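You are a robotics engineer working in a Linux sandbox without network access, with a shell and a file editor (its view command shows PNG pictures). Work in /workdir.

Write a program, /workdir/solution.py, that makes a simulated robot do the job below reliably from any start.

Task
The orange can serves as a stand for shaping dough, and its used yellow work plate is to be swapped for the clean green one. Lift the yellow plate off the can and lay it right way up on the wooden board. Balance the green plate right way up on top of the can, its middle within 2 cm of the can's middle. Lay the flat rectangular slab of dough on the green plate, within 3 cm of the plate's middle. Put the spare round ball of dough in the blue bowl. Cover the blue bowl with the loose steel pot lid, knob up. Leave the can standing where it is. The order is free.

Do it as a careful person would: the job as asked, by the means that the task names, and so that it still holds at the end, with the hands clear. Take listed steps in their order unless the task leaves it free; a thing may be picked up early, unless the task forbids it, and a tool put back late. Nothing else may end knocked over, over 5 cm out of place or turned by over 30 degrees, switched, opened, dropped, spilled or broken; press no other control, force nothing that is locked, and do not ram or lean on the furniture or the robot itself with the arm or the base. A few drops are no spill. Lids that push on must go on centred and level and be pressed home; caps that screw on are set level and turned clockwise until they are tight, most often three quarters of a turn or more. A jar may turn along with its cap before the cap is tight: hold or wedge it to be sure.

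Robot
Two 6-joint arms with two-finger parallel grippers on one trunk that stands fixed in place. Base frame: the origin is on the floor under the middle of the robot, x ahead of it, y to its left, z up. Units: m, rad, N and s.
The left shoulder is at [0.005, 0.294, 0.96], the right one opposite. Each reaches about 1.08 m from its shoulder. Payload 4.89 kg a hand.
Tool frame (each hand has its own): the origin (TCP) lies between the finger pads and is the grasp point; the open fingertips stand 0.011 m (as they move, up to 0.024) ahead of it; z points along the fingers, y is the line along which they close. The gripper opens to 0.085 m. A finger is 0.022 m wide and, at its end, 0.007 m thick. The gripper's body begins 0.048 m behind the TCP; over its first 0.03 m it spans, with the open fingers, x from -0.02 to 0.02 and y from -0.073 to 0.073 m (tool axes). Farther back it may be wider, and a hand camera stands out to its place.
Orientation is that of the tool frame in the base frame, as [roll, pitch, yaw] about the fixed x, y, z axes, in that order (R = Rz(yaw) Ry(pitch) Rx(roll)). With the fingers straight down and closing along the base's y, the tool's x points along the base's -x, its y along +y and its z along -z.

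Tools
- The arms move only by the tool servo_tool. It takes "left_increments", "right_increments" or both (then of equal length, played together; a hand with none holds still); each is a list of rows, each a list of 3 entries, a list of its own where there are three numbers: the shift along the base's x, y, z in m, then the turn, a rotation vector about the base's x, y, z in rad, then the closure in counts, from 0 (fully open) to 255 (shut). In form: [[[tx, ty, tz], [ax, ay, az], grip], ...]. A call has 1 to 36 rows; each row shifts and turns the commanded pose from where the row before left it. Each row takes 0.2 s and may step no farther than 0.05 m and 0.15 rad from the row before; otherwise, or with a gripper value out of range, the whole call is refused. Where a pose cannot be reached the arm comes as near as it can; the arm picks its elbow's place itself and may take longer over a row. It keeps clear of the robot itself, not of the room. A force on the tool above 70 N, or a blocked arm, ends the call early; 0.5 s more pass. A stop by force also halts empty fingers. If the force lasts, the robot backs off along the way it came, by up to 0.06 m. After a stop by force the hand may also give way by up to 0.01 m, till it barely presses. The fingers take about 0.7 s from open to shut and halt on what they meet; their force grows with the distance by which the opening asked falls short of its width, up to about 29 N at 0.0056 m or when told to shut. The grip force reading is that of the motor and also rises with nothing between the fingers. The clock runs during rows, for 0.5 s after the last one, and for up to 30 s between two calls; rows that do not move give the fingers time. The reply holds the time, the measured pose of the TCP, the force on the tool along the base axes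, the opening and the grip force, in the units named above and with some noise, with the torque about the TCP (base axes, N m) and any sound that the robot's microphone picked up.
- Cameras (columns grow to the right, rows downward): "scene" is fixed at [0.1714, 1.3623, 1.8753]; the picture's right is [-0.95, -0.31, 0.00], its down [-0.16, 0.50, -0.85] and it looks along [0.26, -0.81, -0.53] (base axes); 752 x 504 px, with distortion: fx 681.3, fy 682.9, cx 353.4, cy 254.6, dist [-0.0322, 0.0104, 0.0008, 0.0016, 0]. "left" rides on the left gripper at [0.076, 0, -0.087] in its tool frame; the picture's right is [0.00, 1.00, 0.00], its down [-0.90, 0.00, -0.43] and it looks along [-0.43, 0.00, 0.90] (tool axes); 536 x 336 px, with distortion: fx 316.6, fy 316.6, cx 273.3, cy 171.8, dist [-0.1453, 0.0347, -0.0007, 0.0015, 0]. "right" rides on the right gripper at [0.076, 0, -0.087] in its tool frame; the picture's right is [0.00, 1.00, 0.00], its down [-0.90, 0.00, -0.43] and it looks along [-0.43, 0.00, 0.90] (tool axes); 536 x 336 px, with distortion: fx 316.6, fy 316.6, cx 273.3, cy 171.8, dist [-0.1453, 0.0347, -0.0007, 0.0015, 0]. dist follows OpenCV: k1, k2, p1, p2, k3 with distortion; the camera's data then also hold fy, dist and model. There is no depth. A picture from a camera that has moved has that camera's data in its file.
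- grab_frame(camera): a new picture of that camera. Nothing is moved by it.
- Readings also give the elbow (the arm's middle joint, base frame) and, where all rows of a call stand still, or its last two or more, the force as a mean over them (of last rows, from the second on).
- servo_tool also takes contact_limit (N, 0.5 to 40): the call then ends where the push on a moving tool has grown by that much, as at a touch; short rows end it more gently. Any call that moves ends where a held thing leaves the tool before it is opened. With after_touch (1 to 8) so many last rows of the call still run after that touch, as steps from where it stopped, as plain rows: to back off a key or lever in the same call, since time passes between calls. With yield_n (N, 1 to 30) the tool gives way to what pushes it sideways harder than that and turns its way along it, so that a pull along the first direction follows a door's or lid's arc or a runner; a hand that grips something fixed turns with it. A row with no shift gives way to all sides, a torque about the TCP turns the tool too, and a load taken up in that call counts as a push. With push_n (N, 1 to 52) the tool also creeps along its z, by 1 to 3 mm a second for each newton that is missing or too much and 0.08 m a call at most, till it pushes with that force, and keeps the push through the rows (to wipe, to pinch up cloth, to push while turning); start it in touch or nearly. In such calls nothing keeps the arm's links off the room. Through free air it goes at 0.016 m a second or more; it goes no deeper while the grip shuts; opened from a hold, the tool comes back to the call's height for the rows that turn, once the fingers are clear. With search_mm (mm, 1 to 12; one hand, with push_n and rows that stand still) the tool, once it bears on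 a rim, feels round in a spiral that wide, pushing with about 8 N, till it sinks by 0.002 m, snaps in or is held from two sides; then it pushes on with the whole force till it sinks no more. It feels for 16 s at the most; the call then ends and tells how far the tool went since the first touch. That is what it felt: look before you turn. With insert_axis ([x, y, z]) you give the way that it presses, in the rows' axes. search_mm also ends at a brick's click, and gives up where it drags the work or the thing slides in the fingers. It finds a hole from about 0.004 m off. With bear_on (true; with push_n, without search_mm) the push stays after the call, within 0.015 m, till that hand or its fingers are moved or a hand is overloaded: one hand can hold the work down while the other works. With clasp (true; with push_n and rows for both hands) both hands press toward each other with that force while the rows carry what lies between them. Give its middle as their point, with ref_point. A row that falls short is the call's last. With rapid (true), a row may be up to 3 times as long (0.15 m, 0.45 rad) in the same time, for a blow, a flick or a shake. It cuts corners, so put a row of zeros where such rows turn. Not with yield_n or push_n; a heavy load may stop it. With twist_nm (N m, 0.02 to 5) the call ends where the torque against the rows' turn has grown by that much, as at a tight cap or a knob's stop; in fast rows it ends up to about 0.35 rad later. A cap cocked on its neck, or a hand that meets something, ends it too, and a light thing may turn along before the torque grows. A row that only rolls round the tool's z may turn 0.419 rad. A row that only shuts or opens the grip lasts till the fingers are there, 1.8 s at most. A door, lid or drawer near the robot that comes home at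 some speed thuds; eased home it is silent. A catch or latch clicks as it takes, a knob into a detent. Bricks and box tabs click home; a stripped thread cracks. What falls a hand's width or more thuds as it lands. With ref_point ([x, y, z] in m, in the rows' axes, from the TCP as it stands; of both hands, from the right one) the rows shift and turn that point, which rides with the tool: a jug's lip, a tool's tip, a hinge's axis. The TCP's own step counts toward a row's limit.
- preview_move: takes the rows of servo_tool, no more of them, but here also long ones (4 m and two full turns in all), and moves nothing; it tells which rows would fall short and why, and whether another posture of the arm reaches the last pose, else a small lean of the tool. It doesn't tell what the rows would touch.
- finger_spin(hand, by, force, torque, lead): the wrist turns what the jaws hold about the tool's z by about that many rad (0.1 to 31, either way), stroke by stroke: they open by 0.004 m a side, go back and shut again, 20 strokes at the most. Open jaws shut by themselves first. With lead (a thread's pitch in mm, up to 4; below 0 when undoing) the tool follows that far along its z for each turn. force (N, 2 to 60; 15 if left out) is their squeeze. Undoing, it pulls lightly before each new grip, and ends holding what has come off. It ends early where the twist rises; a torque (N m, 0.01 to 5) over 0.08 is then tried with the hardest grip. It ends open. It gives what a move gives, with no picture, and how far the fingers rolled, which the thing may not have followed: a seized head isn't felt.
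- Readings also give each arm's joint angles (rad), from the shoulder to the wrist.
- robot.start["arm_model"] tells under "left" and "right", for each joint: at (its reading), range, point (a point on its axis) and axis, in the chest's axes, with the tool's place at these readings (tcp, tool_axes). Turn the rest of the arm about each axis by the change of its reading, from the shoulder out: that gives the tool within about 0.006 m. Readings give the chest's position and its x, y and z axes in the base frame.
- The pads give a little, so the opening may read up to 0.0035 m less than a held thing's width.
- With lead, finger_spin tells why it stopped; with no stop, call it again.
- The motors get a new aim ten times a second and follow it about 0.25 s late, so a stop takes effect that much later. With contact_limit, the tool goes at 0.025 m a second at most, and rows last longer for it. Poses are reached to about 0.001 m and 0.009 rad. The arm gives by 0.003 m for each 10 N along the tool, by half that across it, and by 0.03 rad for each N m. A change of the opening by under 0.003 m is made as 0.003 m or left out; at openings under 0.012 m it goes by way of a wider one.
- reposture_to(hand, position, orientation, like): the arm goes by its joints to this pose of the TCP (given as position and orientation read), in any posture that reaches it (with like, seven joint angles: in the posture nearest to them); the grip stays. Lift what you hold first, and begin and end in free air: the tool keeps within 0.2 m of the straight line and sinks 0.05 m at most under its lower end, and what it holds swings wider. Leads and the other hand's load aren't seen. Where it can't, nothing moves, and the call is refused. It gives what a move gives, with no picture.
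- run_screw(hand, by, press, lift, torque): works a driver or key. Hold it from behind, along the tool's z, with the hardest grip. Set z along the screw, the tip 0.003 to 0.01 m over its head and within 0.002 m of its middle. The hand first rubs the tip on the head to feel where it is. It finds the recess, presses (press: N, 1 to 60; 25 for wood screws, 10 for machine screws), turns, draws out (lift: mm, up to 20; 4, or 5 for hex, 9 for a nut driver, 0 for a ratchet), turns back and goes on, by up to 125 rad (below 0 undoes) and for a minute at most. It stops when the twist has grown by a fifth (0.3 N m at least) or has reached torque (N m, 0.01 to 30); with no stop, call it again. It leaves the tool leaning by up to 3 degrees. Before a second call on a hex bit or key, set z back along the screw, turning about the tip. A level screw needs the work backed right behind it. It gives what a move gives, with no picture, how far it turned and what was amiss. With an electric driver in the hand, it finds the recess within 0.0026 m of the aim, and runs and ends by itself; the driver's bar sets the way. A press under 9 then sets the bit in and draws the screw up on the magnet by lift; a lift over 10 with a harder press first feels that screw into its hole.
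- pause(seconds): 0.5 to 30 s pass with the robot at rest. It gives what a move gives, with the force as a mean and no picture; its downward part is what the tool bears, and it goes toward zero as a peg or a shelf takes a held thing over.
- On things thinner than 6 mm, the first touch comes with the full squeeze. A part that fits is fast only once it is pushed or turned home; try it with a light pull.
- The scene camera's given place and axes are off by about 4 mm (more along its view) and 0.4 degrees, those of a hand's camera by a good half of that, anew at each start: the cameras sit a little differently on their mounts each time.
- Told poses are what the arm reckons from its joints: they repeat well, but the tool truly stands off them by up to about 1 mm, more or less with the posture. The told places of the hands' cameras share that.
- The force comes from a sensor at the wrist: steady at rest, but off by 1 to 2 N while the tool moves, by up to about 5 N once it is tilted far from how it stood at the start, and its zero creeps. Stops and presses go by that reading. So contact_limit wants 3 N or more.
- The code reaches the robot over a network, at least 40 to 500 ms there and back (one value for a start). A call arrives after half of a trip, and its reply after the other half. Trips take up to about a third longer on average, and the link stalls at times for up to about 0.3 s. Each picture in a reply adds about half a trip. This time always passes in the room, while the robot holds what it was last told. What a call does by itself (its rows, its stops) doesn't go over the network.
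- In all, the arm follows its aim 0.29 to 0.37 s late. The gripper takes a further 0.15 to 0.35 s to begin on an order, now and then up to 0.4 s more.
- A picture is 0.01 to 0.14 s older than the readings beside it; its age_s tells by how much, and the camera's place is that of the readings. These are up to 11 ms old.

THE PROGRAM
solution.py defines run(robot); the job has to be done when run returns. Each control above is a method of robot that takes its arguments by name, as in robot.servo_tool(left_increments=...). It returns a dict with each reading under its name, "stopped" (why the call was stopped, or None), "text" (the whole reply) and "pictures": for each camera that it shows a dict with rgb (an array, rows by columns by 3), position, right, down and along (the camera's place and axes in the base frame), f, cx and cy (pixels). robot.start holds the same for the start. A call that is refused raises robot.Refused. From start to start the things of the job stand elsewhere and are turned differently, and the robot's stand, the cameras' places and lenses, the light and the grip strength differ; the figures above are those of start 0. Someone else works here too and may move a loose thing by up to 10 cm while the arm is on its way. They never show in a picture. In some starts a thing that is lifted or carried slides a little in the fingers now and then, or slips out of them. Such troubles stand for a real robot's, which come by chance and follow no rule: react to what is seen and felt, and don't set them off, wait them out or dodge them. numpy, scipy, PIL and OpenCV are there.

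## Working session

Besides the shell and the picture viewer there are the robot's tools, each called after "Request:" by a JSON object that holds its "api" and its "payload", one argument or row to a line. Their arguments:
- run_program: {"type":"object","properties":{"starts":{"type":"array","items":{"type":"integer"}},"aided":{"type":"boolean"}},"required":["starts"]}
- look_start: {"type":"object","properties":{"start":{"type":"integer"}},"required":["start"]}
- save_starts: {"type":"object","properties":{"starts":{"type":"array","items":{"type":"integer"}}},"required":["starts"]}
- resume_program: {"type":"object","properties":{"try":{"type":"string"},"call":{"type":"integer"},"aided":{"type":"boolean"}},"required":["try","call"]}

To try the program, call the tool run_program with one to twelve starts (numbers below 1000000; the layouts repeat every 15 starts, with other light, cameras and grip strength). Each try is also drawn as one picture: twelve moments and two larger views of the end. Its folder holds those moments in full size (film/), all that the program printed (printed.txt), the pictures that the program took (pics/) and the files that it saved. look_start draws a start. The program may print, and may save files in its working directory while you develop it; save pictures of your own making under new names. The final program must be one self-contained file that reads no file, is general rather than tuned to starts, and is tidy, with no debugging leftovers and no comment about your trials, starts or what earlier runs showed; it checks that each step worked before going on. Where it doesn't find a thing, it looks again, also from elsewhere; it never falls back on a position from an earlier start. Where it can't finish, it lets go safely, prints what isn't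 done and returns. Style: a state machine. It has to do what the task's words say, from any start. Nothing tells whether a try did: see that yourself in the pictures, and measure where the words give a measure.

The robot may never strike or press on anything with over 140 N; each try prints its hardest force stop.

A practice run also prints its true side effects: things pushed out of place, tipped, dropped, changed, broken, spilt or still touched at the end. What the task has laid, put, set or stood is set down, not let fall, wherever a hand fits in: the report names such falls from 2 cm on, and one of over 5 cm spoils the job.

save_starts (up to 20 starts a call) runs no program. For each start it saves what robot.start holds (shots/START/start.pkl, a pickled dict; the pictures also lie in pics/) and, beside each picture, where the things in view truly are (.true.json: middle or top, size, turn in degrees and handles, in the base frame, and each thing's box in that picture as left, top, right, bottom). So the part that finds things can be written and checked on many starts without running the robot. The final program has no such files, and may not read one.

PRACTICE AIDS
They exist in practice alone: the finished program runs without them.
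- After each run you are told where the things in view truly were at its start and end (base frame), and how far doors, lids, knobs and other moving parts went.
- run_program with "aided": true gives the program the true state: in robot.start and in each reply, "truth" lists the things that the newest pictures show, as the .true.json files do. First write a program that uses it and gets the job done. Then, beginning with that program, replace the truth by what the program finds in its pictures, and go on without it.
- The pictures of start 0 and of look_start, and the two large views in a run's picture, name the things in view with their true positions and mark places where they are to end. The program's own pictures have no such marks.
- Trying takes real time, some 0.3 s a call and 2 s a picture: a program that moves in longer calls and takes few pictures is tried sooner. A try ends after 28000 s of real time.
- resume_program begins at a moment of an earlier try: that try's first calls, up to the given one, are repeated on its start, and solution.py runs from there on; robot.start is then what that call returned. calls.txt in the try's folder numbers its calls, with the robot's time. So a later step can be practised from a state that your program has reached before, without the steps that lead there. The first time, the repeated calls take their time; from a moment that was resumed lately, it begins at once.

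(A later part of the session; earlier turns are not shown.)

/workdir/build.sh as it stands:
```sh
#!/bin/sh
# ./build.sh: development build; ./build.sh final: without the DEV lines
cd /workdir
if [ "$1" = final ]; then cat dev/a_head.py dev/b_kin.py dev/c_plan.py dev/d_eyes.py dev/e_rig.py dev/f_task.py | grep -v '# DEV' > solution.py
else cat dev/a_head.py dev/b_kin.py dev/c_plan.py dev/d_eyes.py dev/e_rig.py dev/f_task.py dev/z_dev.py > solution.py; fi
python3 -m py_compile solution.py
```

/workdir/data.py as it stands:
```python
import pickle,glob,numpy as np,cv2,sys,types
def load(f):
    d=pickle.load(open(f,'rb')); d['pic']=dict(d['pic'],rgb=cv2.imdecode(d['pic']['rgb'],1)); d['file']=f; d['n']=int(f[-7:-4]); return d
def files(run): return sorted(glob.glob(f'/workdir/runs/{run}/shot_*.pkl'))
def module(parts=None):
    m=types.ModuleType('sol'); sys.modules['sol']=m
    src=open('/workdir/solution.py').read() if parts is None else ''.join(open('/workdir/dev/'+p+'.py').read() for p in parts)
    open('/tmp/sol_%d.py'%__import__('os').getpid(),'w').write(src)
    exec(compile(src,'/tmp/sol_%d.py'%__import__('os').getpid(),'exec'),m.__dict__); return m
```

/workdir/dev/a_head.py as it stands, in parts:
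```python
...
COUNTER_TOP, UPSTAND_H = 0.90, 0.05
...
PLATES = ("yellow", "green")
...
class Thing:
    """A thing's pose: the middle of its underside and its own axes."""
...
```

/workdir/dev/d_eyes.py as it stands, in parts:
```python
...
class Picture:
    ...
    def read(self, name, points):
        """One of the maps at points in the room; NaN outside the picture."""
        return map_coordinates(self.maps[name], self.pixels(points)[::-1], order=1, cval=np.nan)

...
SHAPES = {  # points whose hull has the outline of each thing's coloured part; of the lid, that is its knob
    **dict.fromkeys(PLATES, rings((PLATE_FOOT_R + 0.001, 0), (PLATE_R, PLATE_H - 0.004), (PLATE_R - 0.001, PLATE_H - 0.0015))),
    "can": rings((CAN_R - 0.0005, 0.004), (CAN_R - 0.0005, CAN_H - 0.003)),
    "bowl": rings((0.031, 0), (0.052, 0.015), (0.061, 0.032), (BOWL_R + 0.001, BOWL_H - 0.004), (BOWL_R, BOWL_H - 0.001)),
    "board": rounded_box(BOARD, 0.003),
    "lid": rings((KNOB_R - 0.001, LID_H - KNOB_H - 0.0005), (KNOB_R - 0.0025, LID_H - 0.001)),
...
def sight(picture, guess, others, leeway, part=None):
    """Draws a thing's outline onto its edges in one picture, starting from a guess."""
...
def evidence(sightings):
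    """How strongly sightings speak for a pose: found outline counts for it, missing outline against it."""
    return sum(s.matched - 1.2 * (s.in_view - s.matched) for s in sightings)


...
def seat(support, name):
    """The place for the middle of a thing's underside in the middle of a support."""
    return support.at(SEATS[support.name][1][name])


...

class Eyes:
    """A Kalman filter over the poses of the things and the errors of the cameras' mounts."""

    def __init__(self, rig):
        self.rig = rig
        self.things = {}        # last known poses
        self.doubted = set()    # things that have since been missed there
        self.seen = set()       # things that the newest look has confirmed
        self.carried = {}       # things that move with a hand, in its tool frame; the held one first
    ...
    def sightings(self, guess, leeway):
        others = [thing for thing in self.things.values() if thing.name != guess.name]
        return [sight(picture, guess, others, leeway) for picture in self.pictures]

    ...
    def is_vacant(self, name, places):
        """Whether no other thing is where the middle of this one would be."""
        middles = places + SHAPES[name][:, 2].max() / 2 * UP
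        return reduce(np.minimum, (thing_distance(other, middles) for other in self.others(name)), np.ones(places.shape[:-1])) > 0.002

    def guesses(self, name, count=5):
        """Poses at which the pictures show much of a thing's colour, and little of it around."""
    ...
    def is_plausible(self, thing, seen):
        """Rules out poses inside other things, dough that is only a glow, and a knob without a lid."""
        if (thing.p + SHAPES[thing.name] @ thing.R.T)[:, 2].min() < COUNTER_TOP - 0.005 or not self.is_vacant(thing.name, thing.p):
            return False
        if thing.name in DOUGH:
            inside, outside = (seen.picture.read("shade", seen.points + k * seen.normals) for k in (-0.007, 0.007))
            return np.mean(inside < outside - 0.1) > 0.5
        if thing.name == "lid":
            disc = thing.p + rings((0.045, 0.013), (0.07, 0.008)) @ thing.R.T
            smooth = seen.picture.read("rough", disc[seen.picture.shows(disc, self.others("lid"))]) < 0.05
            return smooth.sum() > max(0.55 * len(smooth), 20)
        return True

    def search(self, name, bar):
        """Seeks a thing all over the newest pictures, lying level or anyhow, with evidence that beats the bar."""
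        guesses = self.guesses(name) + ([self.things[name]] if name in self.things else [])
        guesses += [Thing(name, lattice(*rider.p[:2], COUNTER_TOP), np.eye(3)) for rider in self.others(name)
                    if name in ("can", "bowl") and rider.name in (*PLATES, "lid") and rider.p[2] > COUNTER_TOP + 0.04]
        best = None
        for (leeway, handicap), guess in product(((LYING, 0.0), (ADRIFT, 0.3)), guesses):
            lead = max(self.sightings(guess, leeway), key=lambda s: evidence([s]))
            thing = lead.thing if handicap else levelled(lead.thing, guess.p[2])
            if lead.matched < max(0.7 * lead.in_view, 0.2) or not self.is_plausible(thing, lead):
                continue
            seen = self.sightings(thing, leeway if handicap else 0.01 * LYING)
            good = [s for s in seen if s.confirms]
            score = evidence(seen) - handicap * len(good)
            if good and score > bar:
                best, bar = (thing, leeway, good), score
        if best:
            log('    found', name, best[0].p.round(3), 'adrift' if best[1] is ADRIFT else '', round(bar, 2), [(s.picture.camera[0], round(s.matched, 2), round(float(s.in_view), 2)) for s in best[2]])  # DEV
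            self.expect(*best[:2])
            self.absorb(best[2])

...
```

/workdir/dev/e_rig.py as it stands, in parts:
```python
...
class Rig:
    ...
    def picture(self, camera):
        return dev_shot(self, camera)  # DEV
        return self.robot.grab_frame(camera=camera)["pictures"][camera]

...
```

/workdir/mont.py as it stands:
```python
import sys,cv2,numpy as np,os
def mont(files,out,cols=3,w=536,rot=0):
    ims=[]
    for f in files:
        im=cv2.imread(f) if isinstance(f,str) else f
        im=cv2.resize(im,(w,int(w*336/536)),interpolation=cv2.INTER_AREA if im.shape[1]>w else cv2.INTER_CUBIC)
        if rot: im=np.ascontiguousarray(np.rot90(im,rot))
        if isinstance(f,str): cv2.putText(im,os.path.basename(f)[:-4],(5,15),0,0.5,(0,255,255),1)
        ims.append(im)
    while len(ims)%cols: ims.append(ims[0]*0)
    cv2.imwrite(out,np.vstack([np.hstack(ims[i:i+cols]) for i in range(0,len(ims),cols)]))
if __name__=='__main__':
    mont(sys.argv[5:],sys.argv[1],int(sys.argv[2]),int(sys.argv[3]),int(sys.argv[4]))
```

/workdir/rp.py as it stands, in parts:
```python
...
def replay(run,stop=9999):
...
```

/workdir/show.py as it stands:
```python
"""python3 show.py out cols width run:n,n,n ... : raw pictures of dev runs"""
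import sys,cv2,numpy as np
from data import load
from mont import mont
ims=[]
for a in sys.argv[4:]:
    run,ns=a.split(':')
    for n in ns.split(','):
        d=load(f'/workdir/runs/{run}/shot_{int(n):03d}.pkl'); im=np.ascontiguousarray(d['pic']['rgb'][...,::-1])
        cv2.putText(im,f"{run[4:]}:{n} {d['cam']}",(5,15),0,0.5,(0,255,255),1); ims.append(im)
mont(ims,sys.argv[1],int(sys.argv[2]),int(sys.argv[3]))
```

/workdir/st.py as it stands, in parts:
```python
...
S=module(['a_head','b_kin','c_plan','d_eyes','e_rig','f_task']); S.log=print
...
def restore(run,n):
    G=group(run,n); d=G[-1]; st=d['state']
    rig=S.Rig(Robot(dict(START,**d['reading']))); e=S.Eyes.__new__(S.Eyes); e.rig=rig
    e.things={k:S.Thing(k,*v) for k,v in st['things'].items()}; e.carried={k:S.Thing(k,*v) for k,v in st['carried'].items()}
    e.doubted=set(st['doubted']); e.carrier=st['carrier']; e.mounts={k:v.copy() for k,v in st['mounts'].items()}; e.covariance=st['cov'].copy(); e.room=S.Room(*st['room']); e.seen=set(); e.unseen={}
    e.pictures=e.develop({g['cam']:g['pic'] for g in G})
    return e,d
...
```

```bash
cd /workdir && grep -n -E "found|STATE|look 1[1-5]" runs/013_start2/log.txt | sed -n '/look 116/,/look 157/p' | cut -c1-140 | grep -v -E "seek|choose" | head -40; cat > t1.py <<'E'
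from rp import *
for e,d,T in replay('013_start2',151):
    if d['n']>=112: print(d['n'],e.doubted,e.things['green'].p.round(3),T.get('green',{}).get('centre'))
E
python3 t1.py | tail -28 | cut -c1-150
```

```text
229:  look 116 lr 0.7s yel:4+ gre:125? can:2. bow:6? boa:2+ lid:1+ bal:5. sla:200?
234:    found green [ 0.725 -0.112  0.941] adrift 0.73 [('l', 0.72, 0.78), ('r', 0.72, 0.73)]
235:    found slab [ 0.722 -0.179  0.9  ]  0.57 [('s', 0.37, 0.4)]
236:  look 119 lrs 1.9s yel:2+ gre:2+ can:1+ bow:6? boa:2+ lid:1+ bal:5. sla:10+
241:  look 122 lrs 1.2s yel:2+ gre:1+ can:1+ bow:6? boa:2+ lid:1+ bal:. sla:11+
246:  look 125 lrs 1.1s yel:2+ gre:1+ can:1+ bow:6? boa:2+ lid:1+ bal:. sla:11+
251:  look 128 lrs 1.2s yel:2+ gre:2+ can:1+ bow:6? boa:2+ lid:1+ bal:. sla:11+
256:  look 131 lrs 1.5s yel:2+ gre:2+ can:1+ bow:6? boa:2+ lid:0+ bal:. sla:11+
261:  look 134 lrs 1.1s yel:2+ gre:2+ can:1+ bow:6? boa:2+ lid:0+ bal:. sla:11+
266:  look 137 lrs 0.5s yel:2+ gre:2+ can:1+ bow:6? boa:2+ lid:0+ bal:. sla:10+
271:  look 140 lrs 0.5s yel:2+ gre:2+ can:1+ bow:6? boa:2+ lid:1+ bal:. sla:11+
276:  look 143 lrs 0.5s yel:2+ gre:2+ can:1+ bow:6? boa:2+ lid:1+ bal:. sla:11+
278:STATE reach ('green', 'left') 389.8
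280:  look 145 lr 0.2s yel:1+ gre:2+ can:1+ bow:6? boa:2+ lid:0+ bal:. sla:11.
283:  look 147 lr 0.4s yel:2+ gre:2+ can:1+ bow:6? boa:2+ lid:0+ bal:. sla:11.
284:STATE grasp ('green', 'left') 399.8
286:  look 149 lr 0.4s yel:2+ gre:2+ can:1+ bow:6? boa:2+ lid:0+ bal:. sla:11.
288:STATE lift ('green', 'left') 407.1
289:  look 151 lr 0.5s yel:2+ gre:2+h(44) can:1+ bow:7? boa:2+ lid:1+ bal:. sla:20.
292:STATE carry ('green', 'left') 408.7
294:  look 153 lr 0.4s yel:2. gre:2+h(2) can:1+ bow:8? boa:2. lid:2+ bal:. sla:22?
297:STATE set_down ('green', 'left') 417.7
299:  look 155 lr 0.3s yel:2. gre:1+h(1) can:1+ bow:8? boa:2. lid:1+ bal:. sla:22?
301:STATE release ('green', 'left') 422.2
302:  look 157 lr 0.3s yel:2. gre:1+ can:1+ bow:8? boa:2. lid:1+ bal:. sla:22?
    found slab [ 0.796 -0.12   0.9  ]  0.91 [('l', 0.22, 0.23), ('r', 0.73, 0.75)]
    found slab [ 0.727 -0.173  0.905] adrift 0.38 [('r', 0.57, 0.57)]
112 {'green'} [ 0.733 -0.021  1.015] [0.724, -0.119, 0.949]
114 {'green'} [ 0.733 -0.021  1.015] [0.724, -0.119, 0.949]
116 {'green'} [ 0.733 -0.021  1.015] [0.724, -0.119, 0.949]
119 {'green'} [ 0.732 -0.021  1.015] [0.724, -0.119, 0.949]
122 {'green'} [ 0.732 -0.021  1.015] [0.724, -0.119, 0.949]
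125 {'green'} [ 0.732 -0.021  1.015] [0.724, -0.119, 0.949]
128 {'green'} [ 0.732 -0.021  1.015] [0.724, -0.119, 0.949]
131 {'green'} [ 0.732 -0.021  1.015] [0.724, -0.119, 0.949]
134 {'green'} [ 0.732 -0.021  1.015] [0.724, -0.119, 0.949]
137 {'green'} [ 0.732 -0.021  1.015] [0.724, -0.119, 0.949]
140 {'green'} [ 0.732 -0.021  1.015] [0.724, -0.119, 0.949]
143 {'green'} [ 0.732 -0.021  1.015] [0.724, -0.119, 0.949]
145 {'green'} [ 0.732 -0.021  1.015] [0.724, -0.119, 0.949]
147 {'green'} [ 0.732 -0.021  1.015] [0.724, -0.119, 0.949]
149 {'green'} [ 0.732 -0.021  1.015] [0.724, -0.119, 0.949]
151 {'green'} [ 0.735 -0.014  1.052] [0.723, -0.12, 0.963]
```

```bash
cd /workdir && cat > t1.py <<'E'
from st import *
import time
for n in (119,122,134):
    e,d=restore('013_start2',n); e.doubted={'green','slab'}; e.things['green']=S.Thing('green',S.seat(e.things['can'],'green'),np.eye(3))
    for g in e.guesses('green'):
        t=g; o=''
        for k in range(3):
            lead=max(e.sightings(t,S.ADRIFT),key=lambda s:S.evidence([s])); t=lead.thing
            o+=' | %s %s tilt %.0f m %.2f/%.2f pl %d ev %.2f'%(lead.picture.camera[0],t.p.round(3),np.degrees(t.tilt),lead.matched,lead.in_view,e.is_plausible(t,lead),S.evidence(e.sightings(t,S.ADRIFT)))
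        print(n,g.p.round(3),o)
E
python3 t1.py | cut -c1-250; python3 show.py view/a.png 3 500 013_start2:117,118,119
```

```text
119 [ 0.73 -0.12  0.9 ]  | r [ 0.742 -0.108  0.928] tilt 42 m 0.68/0.70 pl 0 ev 1.50 | r [ 0.737 -0.109  0.932] tilt 43 m 0.70/0.72 pl 0 ev 1.52 | r [ 0.735 -0.109  0.933] tilt 43 m 0.70/0.72 pl 0 ev 1.52
119 [ 0.73  -0.144  0.9  ]  | s [ 0.738 -0.137  0.897] tilt 28 m 0.35/0.37 pl 0 ev 1.51 | r [ 0.744 -0.107  0.926] tilt 43 m 0.68/0.70 pl 0 ev 1.00 | r [ 0.738 -0.108  0.931] tilt 43 m 0.70/0.72 pl 0 ev 1.48
119 [ 0.766 -0.108  0.9  ]  | r [ 0.752 -0.106  0.921] tilt 43 m 0.67/0.68 pl 0 ev 0.99 | r [ 0.743 -0.107  0.928] tilt 44 m 0.68/0.70 pl 0 ev 1.43 | r [ 0.737 -0.109  0.931] tilt 43 m 0.70/0.72 pl 0 ev 1.07
119 [ 0.754 -0.12   0.9  ]  | r [ 0.747 -0.107  0.924] tilt 43 m 0.67/0.68 pl 0 ev 1.04 | r [ 0.739 -0.108  0.93 ] tilt 43 m 0.70/0.72 pl 0 ev 1.04 | r [ 0.736 -0.109  0.932] tilt 43 m 0.70/0.72 pl 0 ev 1.52
119 [ 0.742 -0.108  0.9  ]  | r [ 0.745 -0.107  0.925] tilt 43 m 0.67/0.68 pl 0 ev 1.06 | r [ 0.739 -0.108  0.93 ] tilt 43 m 0.70/0.72 pl 0 ev 1.46 | r [ 0.736 -0.109  0.932] tilt 43 m 0.70/0.72 pl 0 ev 1.52
122 [ 0.73  -0.108  0.9  ]  | r [ 0.743 -0.108  0.927] tilt 41 m 0.65/0.67 pl 0 ev 0.99 | r [ 0.738 -0.108  0.931] tilt 42 m 0.67/0.70 pl 0 ev 1.09 | r [ 0.735 -0.109  0.932] tilt 42 m 0.67/0.70 pl 0 ev 1.12
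122 [ 0.754 -0.108  0.9  ]  | r [ 0.752 -0.104  0.921] tilt 42 m 0.62/0.63 pl 0 ev -0.07 | r [ 0.744 -0.107  0.926] tilt 43 m 0.65/0.67 pl 0 ev 1.20 | r [ 0.739 -0.108  0.93 ] tilt 42 m 0.67/0.70 pl 0 ev 1.14
122 [ 0.766 -0.096  0.9  ]  | r [ 0.76  -0.102  0.916] tilt 42 m 0.62/0.63 pl 0 ev 0.05 | r [ 0.75  -0.105  0.922] tilt 43 m 0.67/0.67 pl 0 ev 0.55 | r [ 0.745 -0.107  0.926] tilt 42 m 0.65/0.67 pl 0 ev 1.18
122 [ 0.778 -0.084  0.9  ]  | r [ 0.767 -0.101  0.911] tilt 43 m 0.62/0.63 pl 0 ev -0.13 | r [ 0.756 -0.103  0.918] tilt 44 m 0.65/0.65 pl 0 ev 0.53 | r [ 0.748 -0.106  0.923] tilt 43 m 0.65/0.65 pl 0 ev 0.53
122 [ 0.694 -0.072  0.9  ]  | l [ 0.71 -0.08  0.9 ] tilt 8 m 0.10/0.37 pl 0 ev -0.49 | r [ 0.747 -0.113  0.916] tilt 36 m 0.43/0.63 pl 0 ev 0.92 | r [ 0.743 -0.107  0.927] tilt 42 m 0.65/0.67 pl 0 ev 1.20
134 [ 0.718 -0.108  0.9  ]  | r [ 0.74  -0.11   0.928] tilt 41 m 0.68/0.68 pl 0 ev 1.16 | r [ 0.737 -0.11   0.931] tilt 42 m 0.70/0.70 pl 0 ev 1.35 | r [ 0.735 -0.11   0.932] tilt 42 m 0.70/0.70 pl 0 ev 1.31
134 [ 0.73 -0.12  0.9 ]  | r [ 0.742 -0.11   0.926] tilt 41 m 0.67/0.67 pl 0 ev 1.14 | r [ 0.736 -0.11   0.931] tilt 42 m 0.70/0.70 pl 0 ev 1.36 | r [ 0.734 -0.11   0.933] tilt 42 m 0.72/0.72 pl 0 ev 1.28
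134 [ 0.73  -0.096  0.9  ]  | r [ 0.745 -0.108  0.924] tilt 41 m 0.67/0.67 pl 0 ev 1.16 | r [ 0.74  -0.109  0.929] tilt 43 m 0.68/0.70 pl 0 ev 1.37 | r [ 0.735 -0.11   0.932] tilt 42 m 0.72/0.72 pl 0 ev 1.29
134 [ 0.718 -0.084  0.9  ]  | r [ 0.741 -0.109  0.927] tilt 41 m 0.65/0.67 pl 0 ev 1.16 | r [ 0.737 -0.109  0.93 ] tilt 42 m 0.70/0.70 pl 0 ev 1.37 | r [ 0.736 -0.11   0.932] tilt 42 m 0.70/0.70 pl 0 ev 1.32
134 [ 0.742 -0.108  0.9  ]  | r [ 0.747 -0.108  0.923] tilt 41 m 0.63/0.65 pl 0 ev 0.93 | r [ 0.739 -0.109  0.929] tilt 43 m 0.68/0.68 pl 0 ev 1.29 | r [ 0.734 -0.11   0.933] tilt 42 m 0.72/0.72 pl 0 ev 1.24
```

View /workdir/view/a.png

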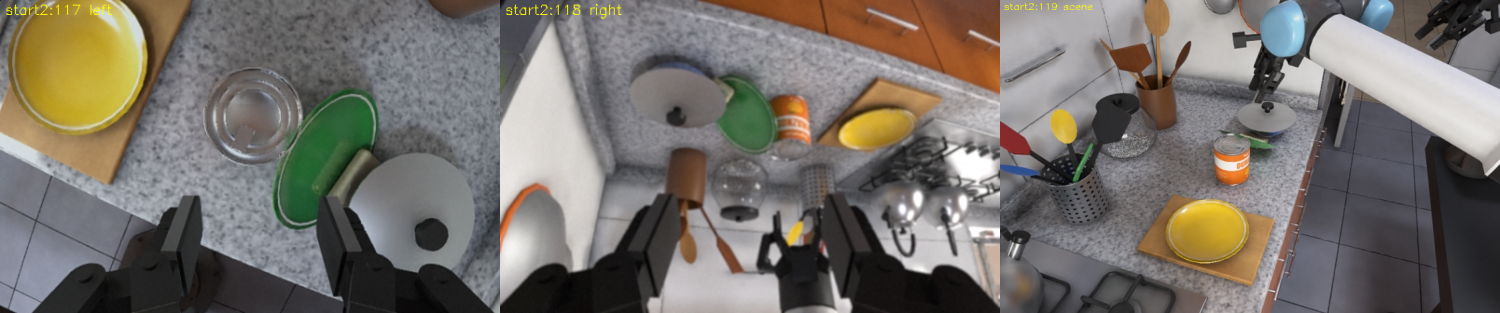

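```bash
cd /workdir && cat > sub.py <<'E'
def sub(f,a,b,n=1):
    s=open('/workdir/dev/'+f).read(); assert s.count(a)>=1,(f,a); assert n!=1 or s.count(a)==1,(f,a,s.count(a)); open('/workdir/dev/'+f,'w').write(s.replace(a,b))
def between(f,a,b,new):
    s=open('/workdir/dev/'+f).read(); i=s.index(a); j=s.index(b,i); open('/workdir/dev/'+f,'w').write(s[:i]+new+s[j:])
A,B,C,D,E,F,Z='a_head.py','b_kin.py','c_plan.py','d_eyes.py','e_rig.py','f_task.py','z_dev.py'
E
python3 - <<'E'
from sub import *
sub(D,'''class Eyes:''','''def sunk(thing):
    """How far a pose would put a thing into the counter."""
    return max(COUNTER_TOP - (thing.p + SHAPES[thing.name] @ thing.R.T)[:, 2].min(), 0)


def surfaced(thing, eye):
    """A thing drawn out of the counter along the line of sight."""
    return replace(thing, p=thing.p + (eye - thing.p) * sunk(thing) / (eye - thing.p)[2])


class Eyes:''')
sub(D,'''        if (thing.p + SHAPES[thing.name] @ thing.R.T)[:, 2].min() < COUNTER_TOP - 0.005 or not self.is_vacant(thing.name, thing.p):''','''        if sunk(thing) > (0.025 if thing.name in PLATES else 0.005) or not self.is_vacant(thing.name, thing.p):''')
sub(D,'''                continue
            seen = self.sightings(thing, leeway''','''                continue
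            thing = surfaced(thing, lead.picture.eye)
            seen = self.sightings(thing, leeway''')
E
./build.sh; python3 rp.py 013_start2 | cut -c400-900
```

```text
8:ba 2(13/25) 100:ba 4(23/25) 110:li 2(10/11) [112 slab 9] 112:li 3(23/26) [114 slab 14] 114:li 1(2/2) [116 slab 17] [119 slab 17] [122 slab 17] [125 slab 17] [128 slab 17] [131 slab 17] 151:gr 1(44/44) [151 slab 11] 153:gr 1(2/2) [153 slab 15] [153 bowl 9] 155:gr 1(0/1) [155 slab 15] [155 bowl 9] [157 slab 15] [157 bowl 9] [160 slab 15] [160 bowl 9] [163 slab 15] [163 bowl 9] [166 slab 15] [166 bowl 9] [169 slab 15] [169 bowl 9] [172 slab 15] [172 bowl 9] [175 slab 15] [175 bowl 9] [178 slab 15]
```

Request:
{"api": "run_program", "payload": {
  "starts": [1,3,5,11],
  "aided": true
}}

```text
start 1: the program ran to its end; ended at 258 s after 151 calls; force stops 0; side effects: none; picture: runs/015_start1/film.png
truly, at the start (base frame, m): fruit plate middle [0.68, 0.03, 1.026], turned -90.0 degrees; wooden board middle [0.635, 0.242, 0.908], turned -82.0 degrees; bread plate middle [0.65, -0.2, 0.964], turned -90.0 degrees; peach can middle [0.68, 0.03, 0.957], turned -90.0 degrees; dough slab middle [0.728, -0.066, 0.909], turned -166.0 degrees; dough ball middle [0.857, -0.077, 0.917], turned -91.0 degrees; soup bowl middle [0.65, -0.2, 0.931], turned -90.0 degrees; pot lid middle [0.845, 0.09, 0.922], turned -90.0 degrees; wooden spoon middle [0.947, -0.148, 1.05], turned -162.0 degrees; spatula middle [0.933, 0.236, 1.039], turned -126.0 degrees; spatula middle [0.942, 0.295, 1.027], turned -141.0 degrees
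truly, at the end (base frame, m): fruit plate middle [0.639, 0.243, 0.927], turned -52.0 degrees; wooden board middle [0.635, 0.242, 0.908], turned -82.0 degrees; bread plate middle [0.682, 0.028, 1.026], turned -90.0 degrees; peach can middle [0.68, 0.03, 0.957], turned -90.0 degrees; dough slab middle [0.668, -0.087, 0.909], turned -166.0 degrees; soup bowl middle [0.649, -0.203, 0.931], turned -89.0 degrees; pot lid middle [0.651, -0.203, 0.984], turned -117.0 degrees; oven function knob middle [0.491, -0.528, 1.18], turned to 0.0 degrees (shut 0.0, open 120.0); silicone pot grip middle [0.45, -0.493, 1.051], turned -90.0 degrees; strainer middle [0.7, -0.373, 1.291], turned -90.0 degrees; silicone pot grip middle [0.45, -0.576, 1.051], turned -90.0 degrees
truly, parts that move: oven function knob turns from 0 (shut) to 120 (open) degrees: 0 at the start, 0 to 0 on the way, 0 at the end; kettle whistle turns from 0 (shut) to 70 (open) degrees: -0 at the start, -0 to -0 on the way, -0 at the end; front right gas knob turns from 0 (shut) to 180 (open) degrees: 0 at the start, 0 to 0 on the way, 0 at the end; back right gas knob turns from 0 (shut) to 180 (open) degrees: 0 at the start, 0 to 0 on the way, 0 at the end; utensil unit top drawer slides from 0 (shut) to 430 (open) mm: 0 at the start, 0 to 0 on the way, 0 at the end; oven door turns from 0 (shut) to 88 (open) degrees: -0 at the start, -0 to -0 on the way, -0 at the end; utensil unit second drawer slides from 0 (shut) to 430 (open) mm: 0 at the start, 0 to 0 on the way, 0 at the end
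Not done: lay the slab of dough on the green plate.

start 3: the program ran to its end; ended at 810 s after 615 calls; force stops 0; side effects: dough slab broken; picture: runs/015_start3/film.png
truly, at the start (base frame, m): fruit plate middle [0.68, -0.02, 1.026], turned -90.0 degrees; wooden board middle [0.66, 0.2, 0.908], turned 0.0 degrees; bread plate middle [0.65, -0.25, 0.964], turned -90.0 degrees; peach can middle [0.68, -0.02, 0.957], turned -90.0 degrees; dough slab middle [0.695, -0.127, 0.909], turned -8.0 degrees; dough ball middle [0.857, -0.127, 0.917], turned -91.0 degrees; soup bowl middle [0.65, -0.25, 0.931], turned -90.0 degrees; pot lid middle [0.845, 0.04, 0.922], turned -90.0 degrees; strainer middle [0.7, -0.423, 1.291], turned -90.0 degrees; silicone pot grip middle [0.45, -0.542, 1.051], turned -90.0 degrees; silicone pot grip middle [0.45, -0.626, 1.051], turned -90.0 degrees; tea strainer middle [0.87, -0.434, 1.279], turned -90.0 degrees; microwave door middle [0.428, -0.686, 1.391], turned to 0.0 degrees (shut 0.0, open 100.0)
truly, at the end (base frame, m): fruit plate middle [0.655, 0.203, 0.927], turned -60.0 degrees; wooden board middle [0.654, 0.205, 0.908], turned 1.0 degrees; bread plate middle [0.68, -0.014, 1.026], turned -80.0 degrees; peach can middle [0.68, -0.02, 0.957], turned -90.0 degrees; dough slab middle [0.881, 0.186, 0.909], turned -34.0 degrees; soup bowl middle [0.649, -0.252, 0.931], turned -89.0 degrees; pot lid middle [0.652, -0.25, 0.984], turned 85.0 degrees; oven function knob middle [0.491, -0.577, 1.18], turned to 0.0 degrees (shut 0.0, open 120.0); silicone pot grip middle [0.45, -0.542, 1.051], turned -90.0 degrees; strainer middle [0.7, -0.423, 1.291], turned -90.0 degrees
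truly, parts that move: microwave door turns from 0 (shut) to 100 (open) degrees: 0 at the start, 0 to 0 on the way, 0 at the end; oven function knob turns from 0 (shut) to 120 (open) degrees: 0 at the start, 0 to 0 on the way, 0 at the end; utensil unit top drawer slides from 0 (shut) to 430 (open) mm: 0 at the start, 0 to 0 on the way, 0 at the end; kettle whistle turns from 0 (shut) to 70 (open) degrees: -0 at the start, -0 to -0 on the way, -0 at the end; front right gas knob turns from 0 (shut) to 180 (open) degrees: 0 at the start, 0 to 0 on the way, 0 at the end; utensil unit second drawer slides from 0 (shut) to 430 (open) mm: 0 at the start, 0 to 0 on the way, 0 at the end; oven door turns from 0 (shut) to 88 (open) degrees: -0 at the start, -0 to -0 on the way, -0 at the end
Setback in carry: the slab does not stay over its place
Setback in carry: the way ahead is no longer clear
Setback in finish: a finished step has come undone
Setback in lift: stopped in row 4 (left hand): the held thing left the tool; the commanded pose is now the measured one
Setback in carry: the slab does not stay over its place
Setback in carry: the slab has slipped out
Setback in carry: the slab does not stay over its place
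Setback in carry: the slab does not stay over its place
Setback in carry: the slab does not stay over its place
Setback in carry: the slab does not stay over its place
Setback in carry: the slab does not stay over its place
Setback in carry: the slab does not stay over its place
Setback in grasp: the fingers did not get a grip on the slab
Setback in grasp: the fingers did not get a grip on the slab
Setback in grasp: the fingers did not get a grip on the slab
Setback in grasp: the fingers did not get a grip on the slab
Not done: lay the slab of dough on the green plate.

start 5: the program ran to its end; ended at 531 s after 313 calls; force stops 0; side effects: none; picture: runs/015_start5/film.png
truly, at the start (base frame, m): fruit plate middle [0.63, -0.07, 1.026], turned -90.0 degrees; wooden board middle [0.61, 0.15, 0.908], turned 0.0 degrees; bread plate middle [0.6, -0.3, 0.964], turned -90.0 degrees; peach can middle [0.63, -0.07, 0.957], turned -90.0 degrees; dough slab middle [0.71, -0.235, 0.909], turned 81.0 degrees; dough ball middle [0.807, -0.177, 0.917], turned -91.0 degrees; soup bowl middle [0.6, -0.3, 0.931], turned -90.0 degrees; pot lid middle [0.795, -0.01, 0.922], turned -90.0 degrees; strainer middle [0.65, -0.473, 1.291], turned -90.0 degrees; silicone pot grip middle [0.4, -0.592, 1.051], turned -90.0 degrees; tea strainer middle [0.82, -0.484, 1.279], turned -90.0 degrees; wooden spoon middle [0.897, -0.248, 1.05], turned -162.0 degrees
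truly, at the end (base frame, m): fruit plate middle [0.608, 0.148, 0.927], turned -19.0 degrees; wooden board middle [0.61, 0.15, 0.908], turned 0.0 degrees; bread plate middle [0.63, -0.07, 1.026], turned -73.0 degrees; peach can middle [0.63, -0.07, 0.957], turned -90.0 degrees; dough slab middle [0.632, -0.073, 1.033], turned 71.0 degrees; soup bowl middle [0.6, -0.301, 0.931], turned -90.0 degrees; pot lid middle [0.602, -0.301, 0.984], turned 75.0 degrees; strainer middle [0.65, -0.473, 1.291], turned -90.0 degrees; silicone pot grip middle [0.4, -0.592, 1.051], turned -90.0 degrees; oven function knob middle [0.441, -0.628, 1.18], turned to 0.0 degrees (shut 0.0, open 120.0)
truly, parts that move: oven function knob turns from 0 (shut) to 120 (open) degrees: 0 at the start, 0 to 0 on the way, 0 at the end; utensil unit top drawer slides from 0 (shut) to 430 (open) mm: 0 at the start, 0 to 0 on the way, 0 at the end; utensil unit second drawer slides from 0 (shut) to 430 (open) mm: 0 at the start, 0 to 0 on the way, 0 at the end; kettle whistle turns from 0 (shut) to 70 (open) degrees: -0 at the start, -0 to -0 on the way, -0 at the end
Setback in carry: the slab does not stay over its place
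Setback in carry: the slab does not stay over its place

start 11: the program ran to its end; ended at 382 s after 205 calls; force stops 0; side effects: none; picture: runs/015_start11/film.png
truly, at the start (base frame, m): fruit plate middle [0.68, 0.03, 1.026], turned -90.0 degrees; wooden board middle [0.579, 0.252, 0.908], turned 85.0 degrees; bread plate middle [0.65, -0.2, 0.964], turned -90.0 degrees; peach can middle [0.68, 0.03, 0.957], turned -90.0 degrees; dough slab middle [0.758, -0.073, 0.909], turned -97.0 degrees; dough ball middle [0.857, -0.077, 0.917], turned -91.0 degrees; soup bowl middle [0.65, -0.2, 0.931], turned -90.0 degrees; pot lid middle [0.845, 0.09, 0.922], turned -90.0 degrees; silicone pot grip middle [0.45, -0.493, 1.051], turned -90.0 degrees; strainer middle [0.7, -0.373, 1.291], turned -90.0 degrees; silicone pot grip middle [0.45, -0.576, 1.051], turned -90.0 degrees
truly, at the end (base frame, m): fruit plate middle [0.579, 0.253, 0.927], turned -100.0 degrees; wooden board middle [0.579, 0.252, 0.908], turned 85.0 degrees; bread plate middle [0.681, 0.027, 1.026], turned -89.0 degrees; peach can middle [0.68, 0.03, 0.957], turned -90.0 degrees; dough slab middle [0.68, 0.026, 1.033], turned -80.0 degrees; soup bowl middle [0.65, -0.201, 0.931], turned -89.0 degrees; pot lid middle [0.652, -0.199, 0.984], turned -118.0 degrees; oven function knob middle [0.491, -0.528, 1.18], turned to 0.0 degrees (shut 0.0, open 120.0); silicone pot grip middle [0.45, -0.493, 1.051], turned -90.0 degrees; strainer middle [0.7, -0.373, 1.291], turned -90.0 degrees; silicone pot grip middle [0.45, -0.576, 1.051], turned -90.0 degrees
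truly, parts that move: oven function knob turns from 0 (shut) to 120 (open) degrees: 0 at the start, 0 to 0 on the way, 0 at the end; utensil unit top drawer slides from 0 (shut) to 430 (open) mm: 0 at the start, 0 to 0 on the way, 0 at the end; front right gas knob turns from 0 (shut) to 180 (open) degrees: 0 at the start, 0 to 0 on the way, 0 at the end; microwave door turns from 0 (shut) to 100 (open) degrees: 0 at the start, 0 to 0 on the way, 0 at the end; oven door turns from 0 (shut) to 88 (open) degrees: -0 at the start, -0 to -0 on the way, -0 at the end; utensil unit second drawer slides from 0 (shut) to 430 (open) mm: 0 at the start, 0 to 0 on the way, 0 at the end; kettle whistle turns from 0 (shut) to 70 (open) degrees: -0 at the start, -0 to -0 on the way, -0 at the end
```

```bash
cd /workdir && grep -v "^  travel" runs/015_start1/log.txt | cut -c1-140 | sed -n '/release (.yellow/,$p' | grep -v -E "closed|at grasp|down err|place score|hold " | head -70
```

```text
STATE release ('yellow', 'left') 53.9
  look 22 lr 0.1s yel:5+ gre:2+ can:2+ bow:4. boa:2+ lid:1+ bal:1+ sla:1+
STATE choose ('yellow', 'left') 58.2
STATE reach ('slab', 'right') 58.2
  look 24 lr 0.8s yel:3+ gre:2+ can:1+ bow:3+ boa:2+ lid:1+ bal:1+ sla:1+
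  plan slab right score 0.0047 w 0.061 p [ 0.7435 -0.0632  0.9259] z [-0.26 -0.06 -0.96] y [-0.23  0.97 -0.  ]
    found slab [ 0.667 -0.087  0.9  ]  1.48 [('l', 0.87, 0.87), ('r', 0.62, 0.62)]
  look 26 lr 0.6s yel:3+ gre:2+ can:1+ bow:3+ boa:2+ lid:1+ bal:1+ sla:1+
STATE choose ('slab', 'right') 84.8
STATE reach ('green', 'right') 84.8
  look 28 lr 0.2s yel:3+ gre:1+ can:1+ bow:3+ boa:2+ lid:1+ bal:1+ sla:1+
    rrt 54
  plan green right score 0.0053 w 0.026 p [ 0.5702 -0.2524  0.9781] z [ 0.78  0.5  -0.39] y [0.33 0.21 0.92]
  look 30 lr 0.1s yel:3+ gre:1+ can:1+ bow:1+ boa:1+ lid:1+ bal:1+ sla:1+
STATE grasp ('green', 'right') 103.3
  look 32 lr 0.1s yel:3+ gre:1+ can:1+ bow:2+ boa:1+ lid:1+ bal:1+ sla:1+
STATE lift ('green', 'right') 109.8
  look 34 lr 0.1s yel:3+ gre:1+h(4) can:1+ bow:2+ boa:1+ lid:1+ bal:2+ sla:1+
STATE choose ('green', 'right') 111.3
STATE carry ('green', 'right') 111.3
    rrt 3
  look 36 lr 0.2s yel:3+ gre:0+h(2) can:1+ bow:2+ boa:1+ lid:1+ bal:2+ sla:1+
  look 38 lr 0.2s yel:3+ gre:1+h(0) can:1+ bow:1+ boa:2+ lid:1+ bal:2+ sla:1+
  look 40 lr 0.1s yel:3+ gre:1+h(0) can:1+ bow:1+ boa:2+ lid:1+ bal:2. sla:1+
STATE set_down ('green', 'right') 120.8
  look 42 lr 0.1s yel:3+ gre:1+h(1) can:1+ bow:1. boa:3+ lid:1+ bal:2. sla:1+
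STATE release ('green', 'right') 125.0
  look 44 lr 0.1s yel:3+ gre:1+ can:1+ bow:2+ boa:2+ lid:1+ bal:2. sla:1+
STATE choose ('green', 'right') 129.4
STATE reach ('ball', 'left') 129.4
    rrt 9
  look 46 lr 0.1s yel:3+ gre:1+ can:1+ bow:2+ boa:2+ lid:1+ bal:1+ sla:1+
  plan ball left score 0.0012 w 0.072 p [ 0.8546 -0.0768  0.9237] z [ 0.26 -0.   -0.97] y [-0. -1.  0.]
  look 48 lr 0.1s yel:3+ gre:1+ can:1+ bow:2+ boa:2+ lid:1. bal:1+ sla:1+
STATE grasp ('ball', 'left') 149.8
  look 50 lr 0.1s yel:3+ gre:1+ can:1+ bow:2+ boa:2+ lid:1. bal:1+ sla:1+
    squeeze 0.0463 0.048 4.0
STATE lift ('ball', 'left') 157.2
  look 52 lr 0.1s yel:3+ gre:1+ can:1+ bow:3+ boa:2+ lid:1. bal:3+h(14) sla:1+
STATE choose ('ball', 'left') 158.8
STATE carry ('ball', 'left') 158.8
  look 54 lr 0.1s yel:4+ gre:1+ can:1+ bow:3+ boa:3+ lid:1+ bal:4+h(14) sla:1+
  look 56 lr 0.1s yel:4+ gre:2+ can:1+ bow:1+ boa:3+ lid:1. bal:5+h(16) sla:1+
  look 58 lr 0.1s yel:4+ gre:2+ can:1+ bow:1+ boa:3+ lid:1. bal:5+h(23) sla:1+
STATE set_down ('ball', 'left') 170.1
  look 60 lr 0.1s yel:4+ gre:2+ can:1+ bow:1+ boa:3+ lid:1. bal:1+h(22) sla:1+
STATE release ('ball', 'left') 175.3
  look 62 lr 0.6s yel:4+ gre:2+ can:1+ bow:3+ boa:3+ lid:1. bal:4+ sla:1+
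STATE choose ('ball', 'left') 179.4
STATE reach ('lid', 'left') 179.4
  look 64 lr 0.1s yel:3+ gre:2+ can:1+ bow:2+ boa:3+ lid:1+ bal:3+ sla:1+
  plan lid left score 0.0146 w 0.055 p [0.8427 0.0913 0.9492] z [ 0.11 -0.07 -0.99] y [-0.53 -0.85  0.  ]
  look 66 lr 0.1s yel:3+ gre:2+ can:1+ bow:2+ boa:3+ lid:1+ bal:3+ sla:1+
STATE grasp ('lid', 'left') 206.3
  look 68 lr 0.1s yel:3+ gre:2+ can:1+ bow:2+ boa:3+ lid:1+ bal:3+ sla:1+
STATE lift ('lid', 'left') 213.4
  look 70 lr 0.1s yel:3+ gre:2+ can:1+ bow:2+ boa:3+ lid:1+h(0) bal:3+ sla:1+
STATE choose ('lid', 'left') 215.0
STATE carry ('lid', 'left') 215.0
    rrt 26
  look 72 lr 0.1s yel:4+ gre:2+ can:1+ bow:2+ boa:3+ lid:1+h(0) bal:3+ sla:1+
  look 74 lr 0.1s yel:4+ gre:2+ can:1+ bow:2+ boa:3+ lid:1+h(0) bal:3+ sla:1+
  look 76 lr 0.1s yel:4+ gre:2+ can:1+ bow:1+ boa:3+ lid:1+h(0) bal:4+ sla:1+
  look 78 lr 0.1s yel:4+ gre:2+ can:1+ bow:1+ boa:3+ lid:1+h(1) bal:4+ sla:1+
  look 80 lr 0.1s yel:4+ gre:2+ can:1+ bow:2+ boa:3+ lid:1+h(1) bal:4. sla:2+
STATE set_down ('lid', 'left') 236.9
  look 82 lr 0.1s yel:4+ gre:2+ can:1+ bow:2. boa:3+ lid:1+h(0) bal:4. sla:1+
STATE release ('lid', 'left') 241.9
  look 84 lr 0.1s yel:4+ gre:2+ can:1+ bow:2. boa:3+ lid:1+ bal:4. sla:2+
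STATE choose ('lid', 'left') 246.2
```

```bash
cd /workdir && cut -c1-150 runs/015_start5/log.txt | sed -n '/STATE grasp (.slab/,/STATE release (.slab/p' | grep -v -E "at grasp" | head -60
```

```text
STATE grasp ('slab', 'right') 162.3
  look 48 lr 0.1s yel:1+ gre:1+ can:1+ bow:1+ boa:2+ lid:1+ bal:1+ sla:1+
    squeeze 0.0445 0.0448 2.2
    squeeze 0.0414 0.042 3.7
STATE lift ('slab', 'right') 174.4
  look 50 lr 0.1s yel:1+ gre:1+ can:1+ bow:1+ boa:2+ lid:1+ bal:1+ sla:2+h(0)
  hold slab [ 0.0042 -0.0003  0.0253] tilt 9.9 seen True w 0.0416 ff 2.9
STATE choose ('slab', 'right') 176.2
STATE carry ('slab', 'right') 176.2
  travel right [ 0.625 -0.063  1.073] legs [(28, 0.013), (32, 0.0222), (3, 0.0249)]
  look 52 lr 0.1s yel:1+ gre:1+ can:1+ bow:1+ boa:1+ lid:1+ bal:1+ sla:2+h(0)
  hold slab [ 0.0037 -0.0009  0.0273] tilt 4.6 seen True w 0.0416 ff 3.1
  look 54 lr 0.1s yel:1+ gre:1+ can:1+ bow:1+ boa:1+ lid:1+ bal:1+ sla:2+h(4)
  hold slab [ 0.0037 -0.0009  0.0275] tilt 2.4 seen True w 0.0416 ff 3.6
  look 56 lr 0.3s yel:2+ gre:1+ can:1+ bow:0+ boa:1+ lid:1+ bal:1+ sla:4+h(10)
  hold slab [ 0.0017 -0.0003  0.0295] tilt 12.8 seen True w 0.0416 ff 3.6
  travel right [ 0.624 -0.063  1.078] legs [(32, 0.0177)]
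  look 58 lr 0.1s yel:2+ gre:1+ can:1+ bow:0+ boa:1+ lid:1+ bal:2+ sla:4+h(6)
  hold slab [0.0038 0.0032 0.0273] tilt 5.9 seen True w 0.0416 ff 3.0
  look 60 lr 0.1s yel:2+ gre:1+ can:1+ bow:1+ boa:1+ lid:1+ bal:2+ sla:1+h(7)
  hold slab [0.0041 0.0011 0.0267] tilt 9.8 seen True w 0.0416 ff 3.6
  place score 0.0092 p [ 0.631  -0.0644  1.0506] z [ 0.02 -0.08 -1.  ]
  travel right [ 0.631 -0.064  1.076] legs [(36, 0.0257)]
  look 62 lr 0.3s yel:2+ gre:1+ can:1+ bow:1+ boa:1+ lid:1+ bal:2+ sla:1+h(2)
  hold slab [0.0045 0.0025 0.0263] tilt 10.9 seen True w 0.0416 ff 3.5
  look 64 lr 0.1s yel:2+ gre:1+ can:1+ bow:1+ boa:1+ lid:1+ bal:2+ sla:1+h(3)
  hold slab [0.0039 0.0004 0.0254] tilt 4.3 seen True w 0.0416 ff 3.5
  place score 0.0091 p [ 0.6247 -0.0703  1.0494] z [ 0.05 -0.03 -1.  ]
  travel right [ 0.625 -0.07   1.074] legs [(66, 0.0228)]
  look 66 lr 0.2s yel:2+ gre:1+ can:1+ bow:1+ boa:1+ lid:1+ bal:2+ sla:2+h(4)
  hold slab [0.0037 0.0028 0.026 ] tilt 5.8 seen True w 0.0416 ff 3.8
  look 68 lr 0.3s yel:1+ gre:1+ can:1+ bow:1+ boa:1+ lid:1+ bal:2+ sla:1+h(4)
  hold slab [0.0041 0.0002 0.0268] tilt 3.5 seen True w 0.0416 ff 3.5
  look 70 lr 0.1s yel:1+ gre:1+ can:1+ bow:2+ boa:1+ lid:1+ bal:2+ sla:1+h(5)
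  hold slab [ 0.0032 -0.0009  0.0247] tilt 5.5 seen True w 0.0416 ff 4.0
  place score 0.0090 p [ 0.627  -0.0646  1.0483] z [ 0.04 -0.12 -0.99]
  travel right [ 0.627 -0.065  1.073] legs [(57, 0.0235)]
  look 72 lr 0.1s yel:1+ gre:1+ can:1+ bow:2+ boa:1+ lid:1+ bal:3+ sla:3+h(3)
  hold slab [ 0.0031 -0.0024  0.0259] tilt 3.5 seen True w 0.0416 ff 3.9
  look 74 lr 0.3s yel:1+ gre:1+ can:1+ bow:1+ boa:1+ lid:1+ bal:3+ sla:2+h(2)
  hold slab [ 0.0037 -0.002   0.0276] tilt 6.8 seen True w 0.0416 ff 4.2
SETBACK in carry: the slab does not stay over its place
STATE recover ('slab', 'right') 224.7
  look 77 lrs 0.4s yel:1+ gre:1+ can:1+ bow:1+ boa:1+ lid:1+ bal:3+ sla:3+h(2)
  hold slab [0.0029 0.0002 0.0287] seen True w 0.0416 ff 3.5
STATE choose ('slab', 'right') 227.3
STATE carry ('slab', 'right') 227.3
  travel right [ 0.628 -0.063  1.077] legs [(16, 0.02)]
  look 79 lr 0.1s yel:1+ gre:1+ can:1+ bow:1+ boa:1+ lid:1+ bal:3+ sla:3+h(5)
  hold slab [0.0035 0.0025 0.0272] tilt 5.9 seen True w 0.0416 ff 3.5
  place score 0.0089 p [ 0.6337 -0.0653  1.0508] z [-0.03 -0.1  -0.99]
  travel right [ 0.634 -0.065  1.076] legs [(30, 0.0257)]
  look 81 lr 0.1s yel:1+ gre:1+ can:1+ bow:1+ boa:1+ lid:1+ bal:3+ sla:3+h(2)
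  hold slab [0.0029 0.0013 0.0266] tilt 3.4 seen True w 0.0416 ff 3.3
  look 83 lr 0.1s yel:1+ gre:1+ can:1+ bow:1+ boa:1+ lid:1+ bal:2+ sla:2+h(2)
  hold slab [0.0035 0.0016 0.0249] tilt 3.6 seen True w 0.0416 ff 3.9
  place score 0.0089 p [ 0.6279 -0.066   1.0487] z [ 0.02 -0.06 -1.  ]
  travel right [ 0.628 -0.066  1.074] legs [(40, 0.0262)]
  look 85 lr 0.3s yel:2+ gre:1+ can:1+ bow:1+ boa:1+ lid:1+ bal:3+ sla:5+h(3)
  hold slab [0.0032 0.0041 0.0265] tilt 1.0 seen True w 0.0416 ff 3.8
```

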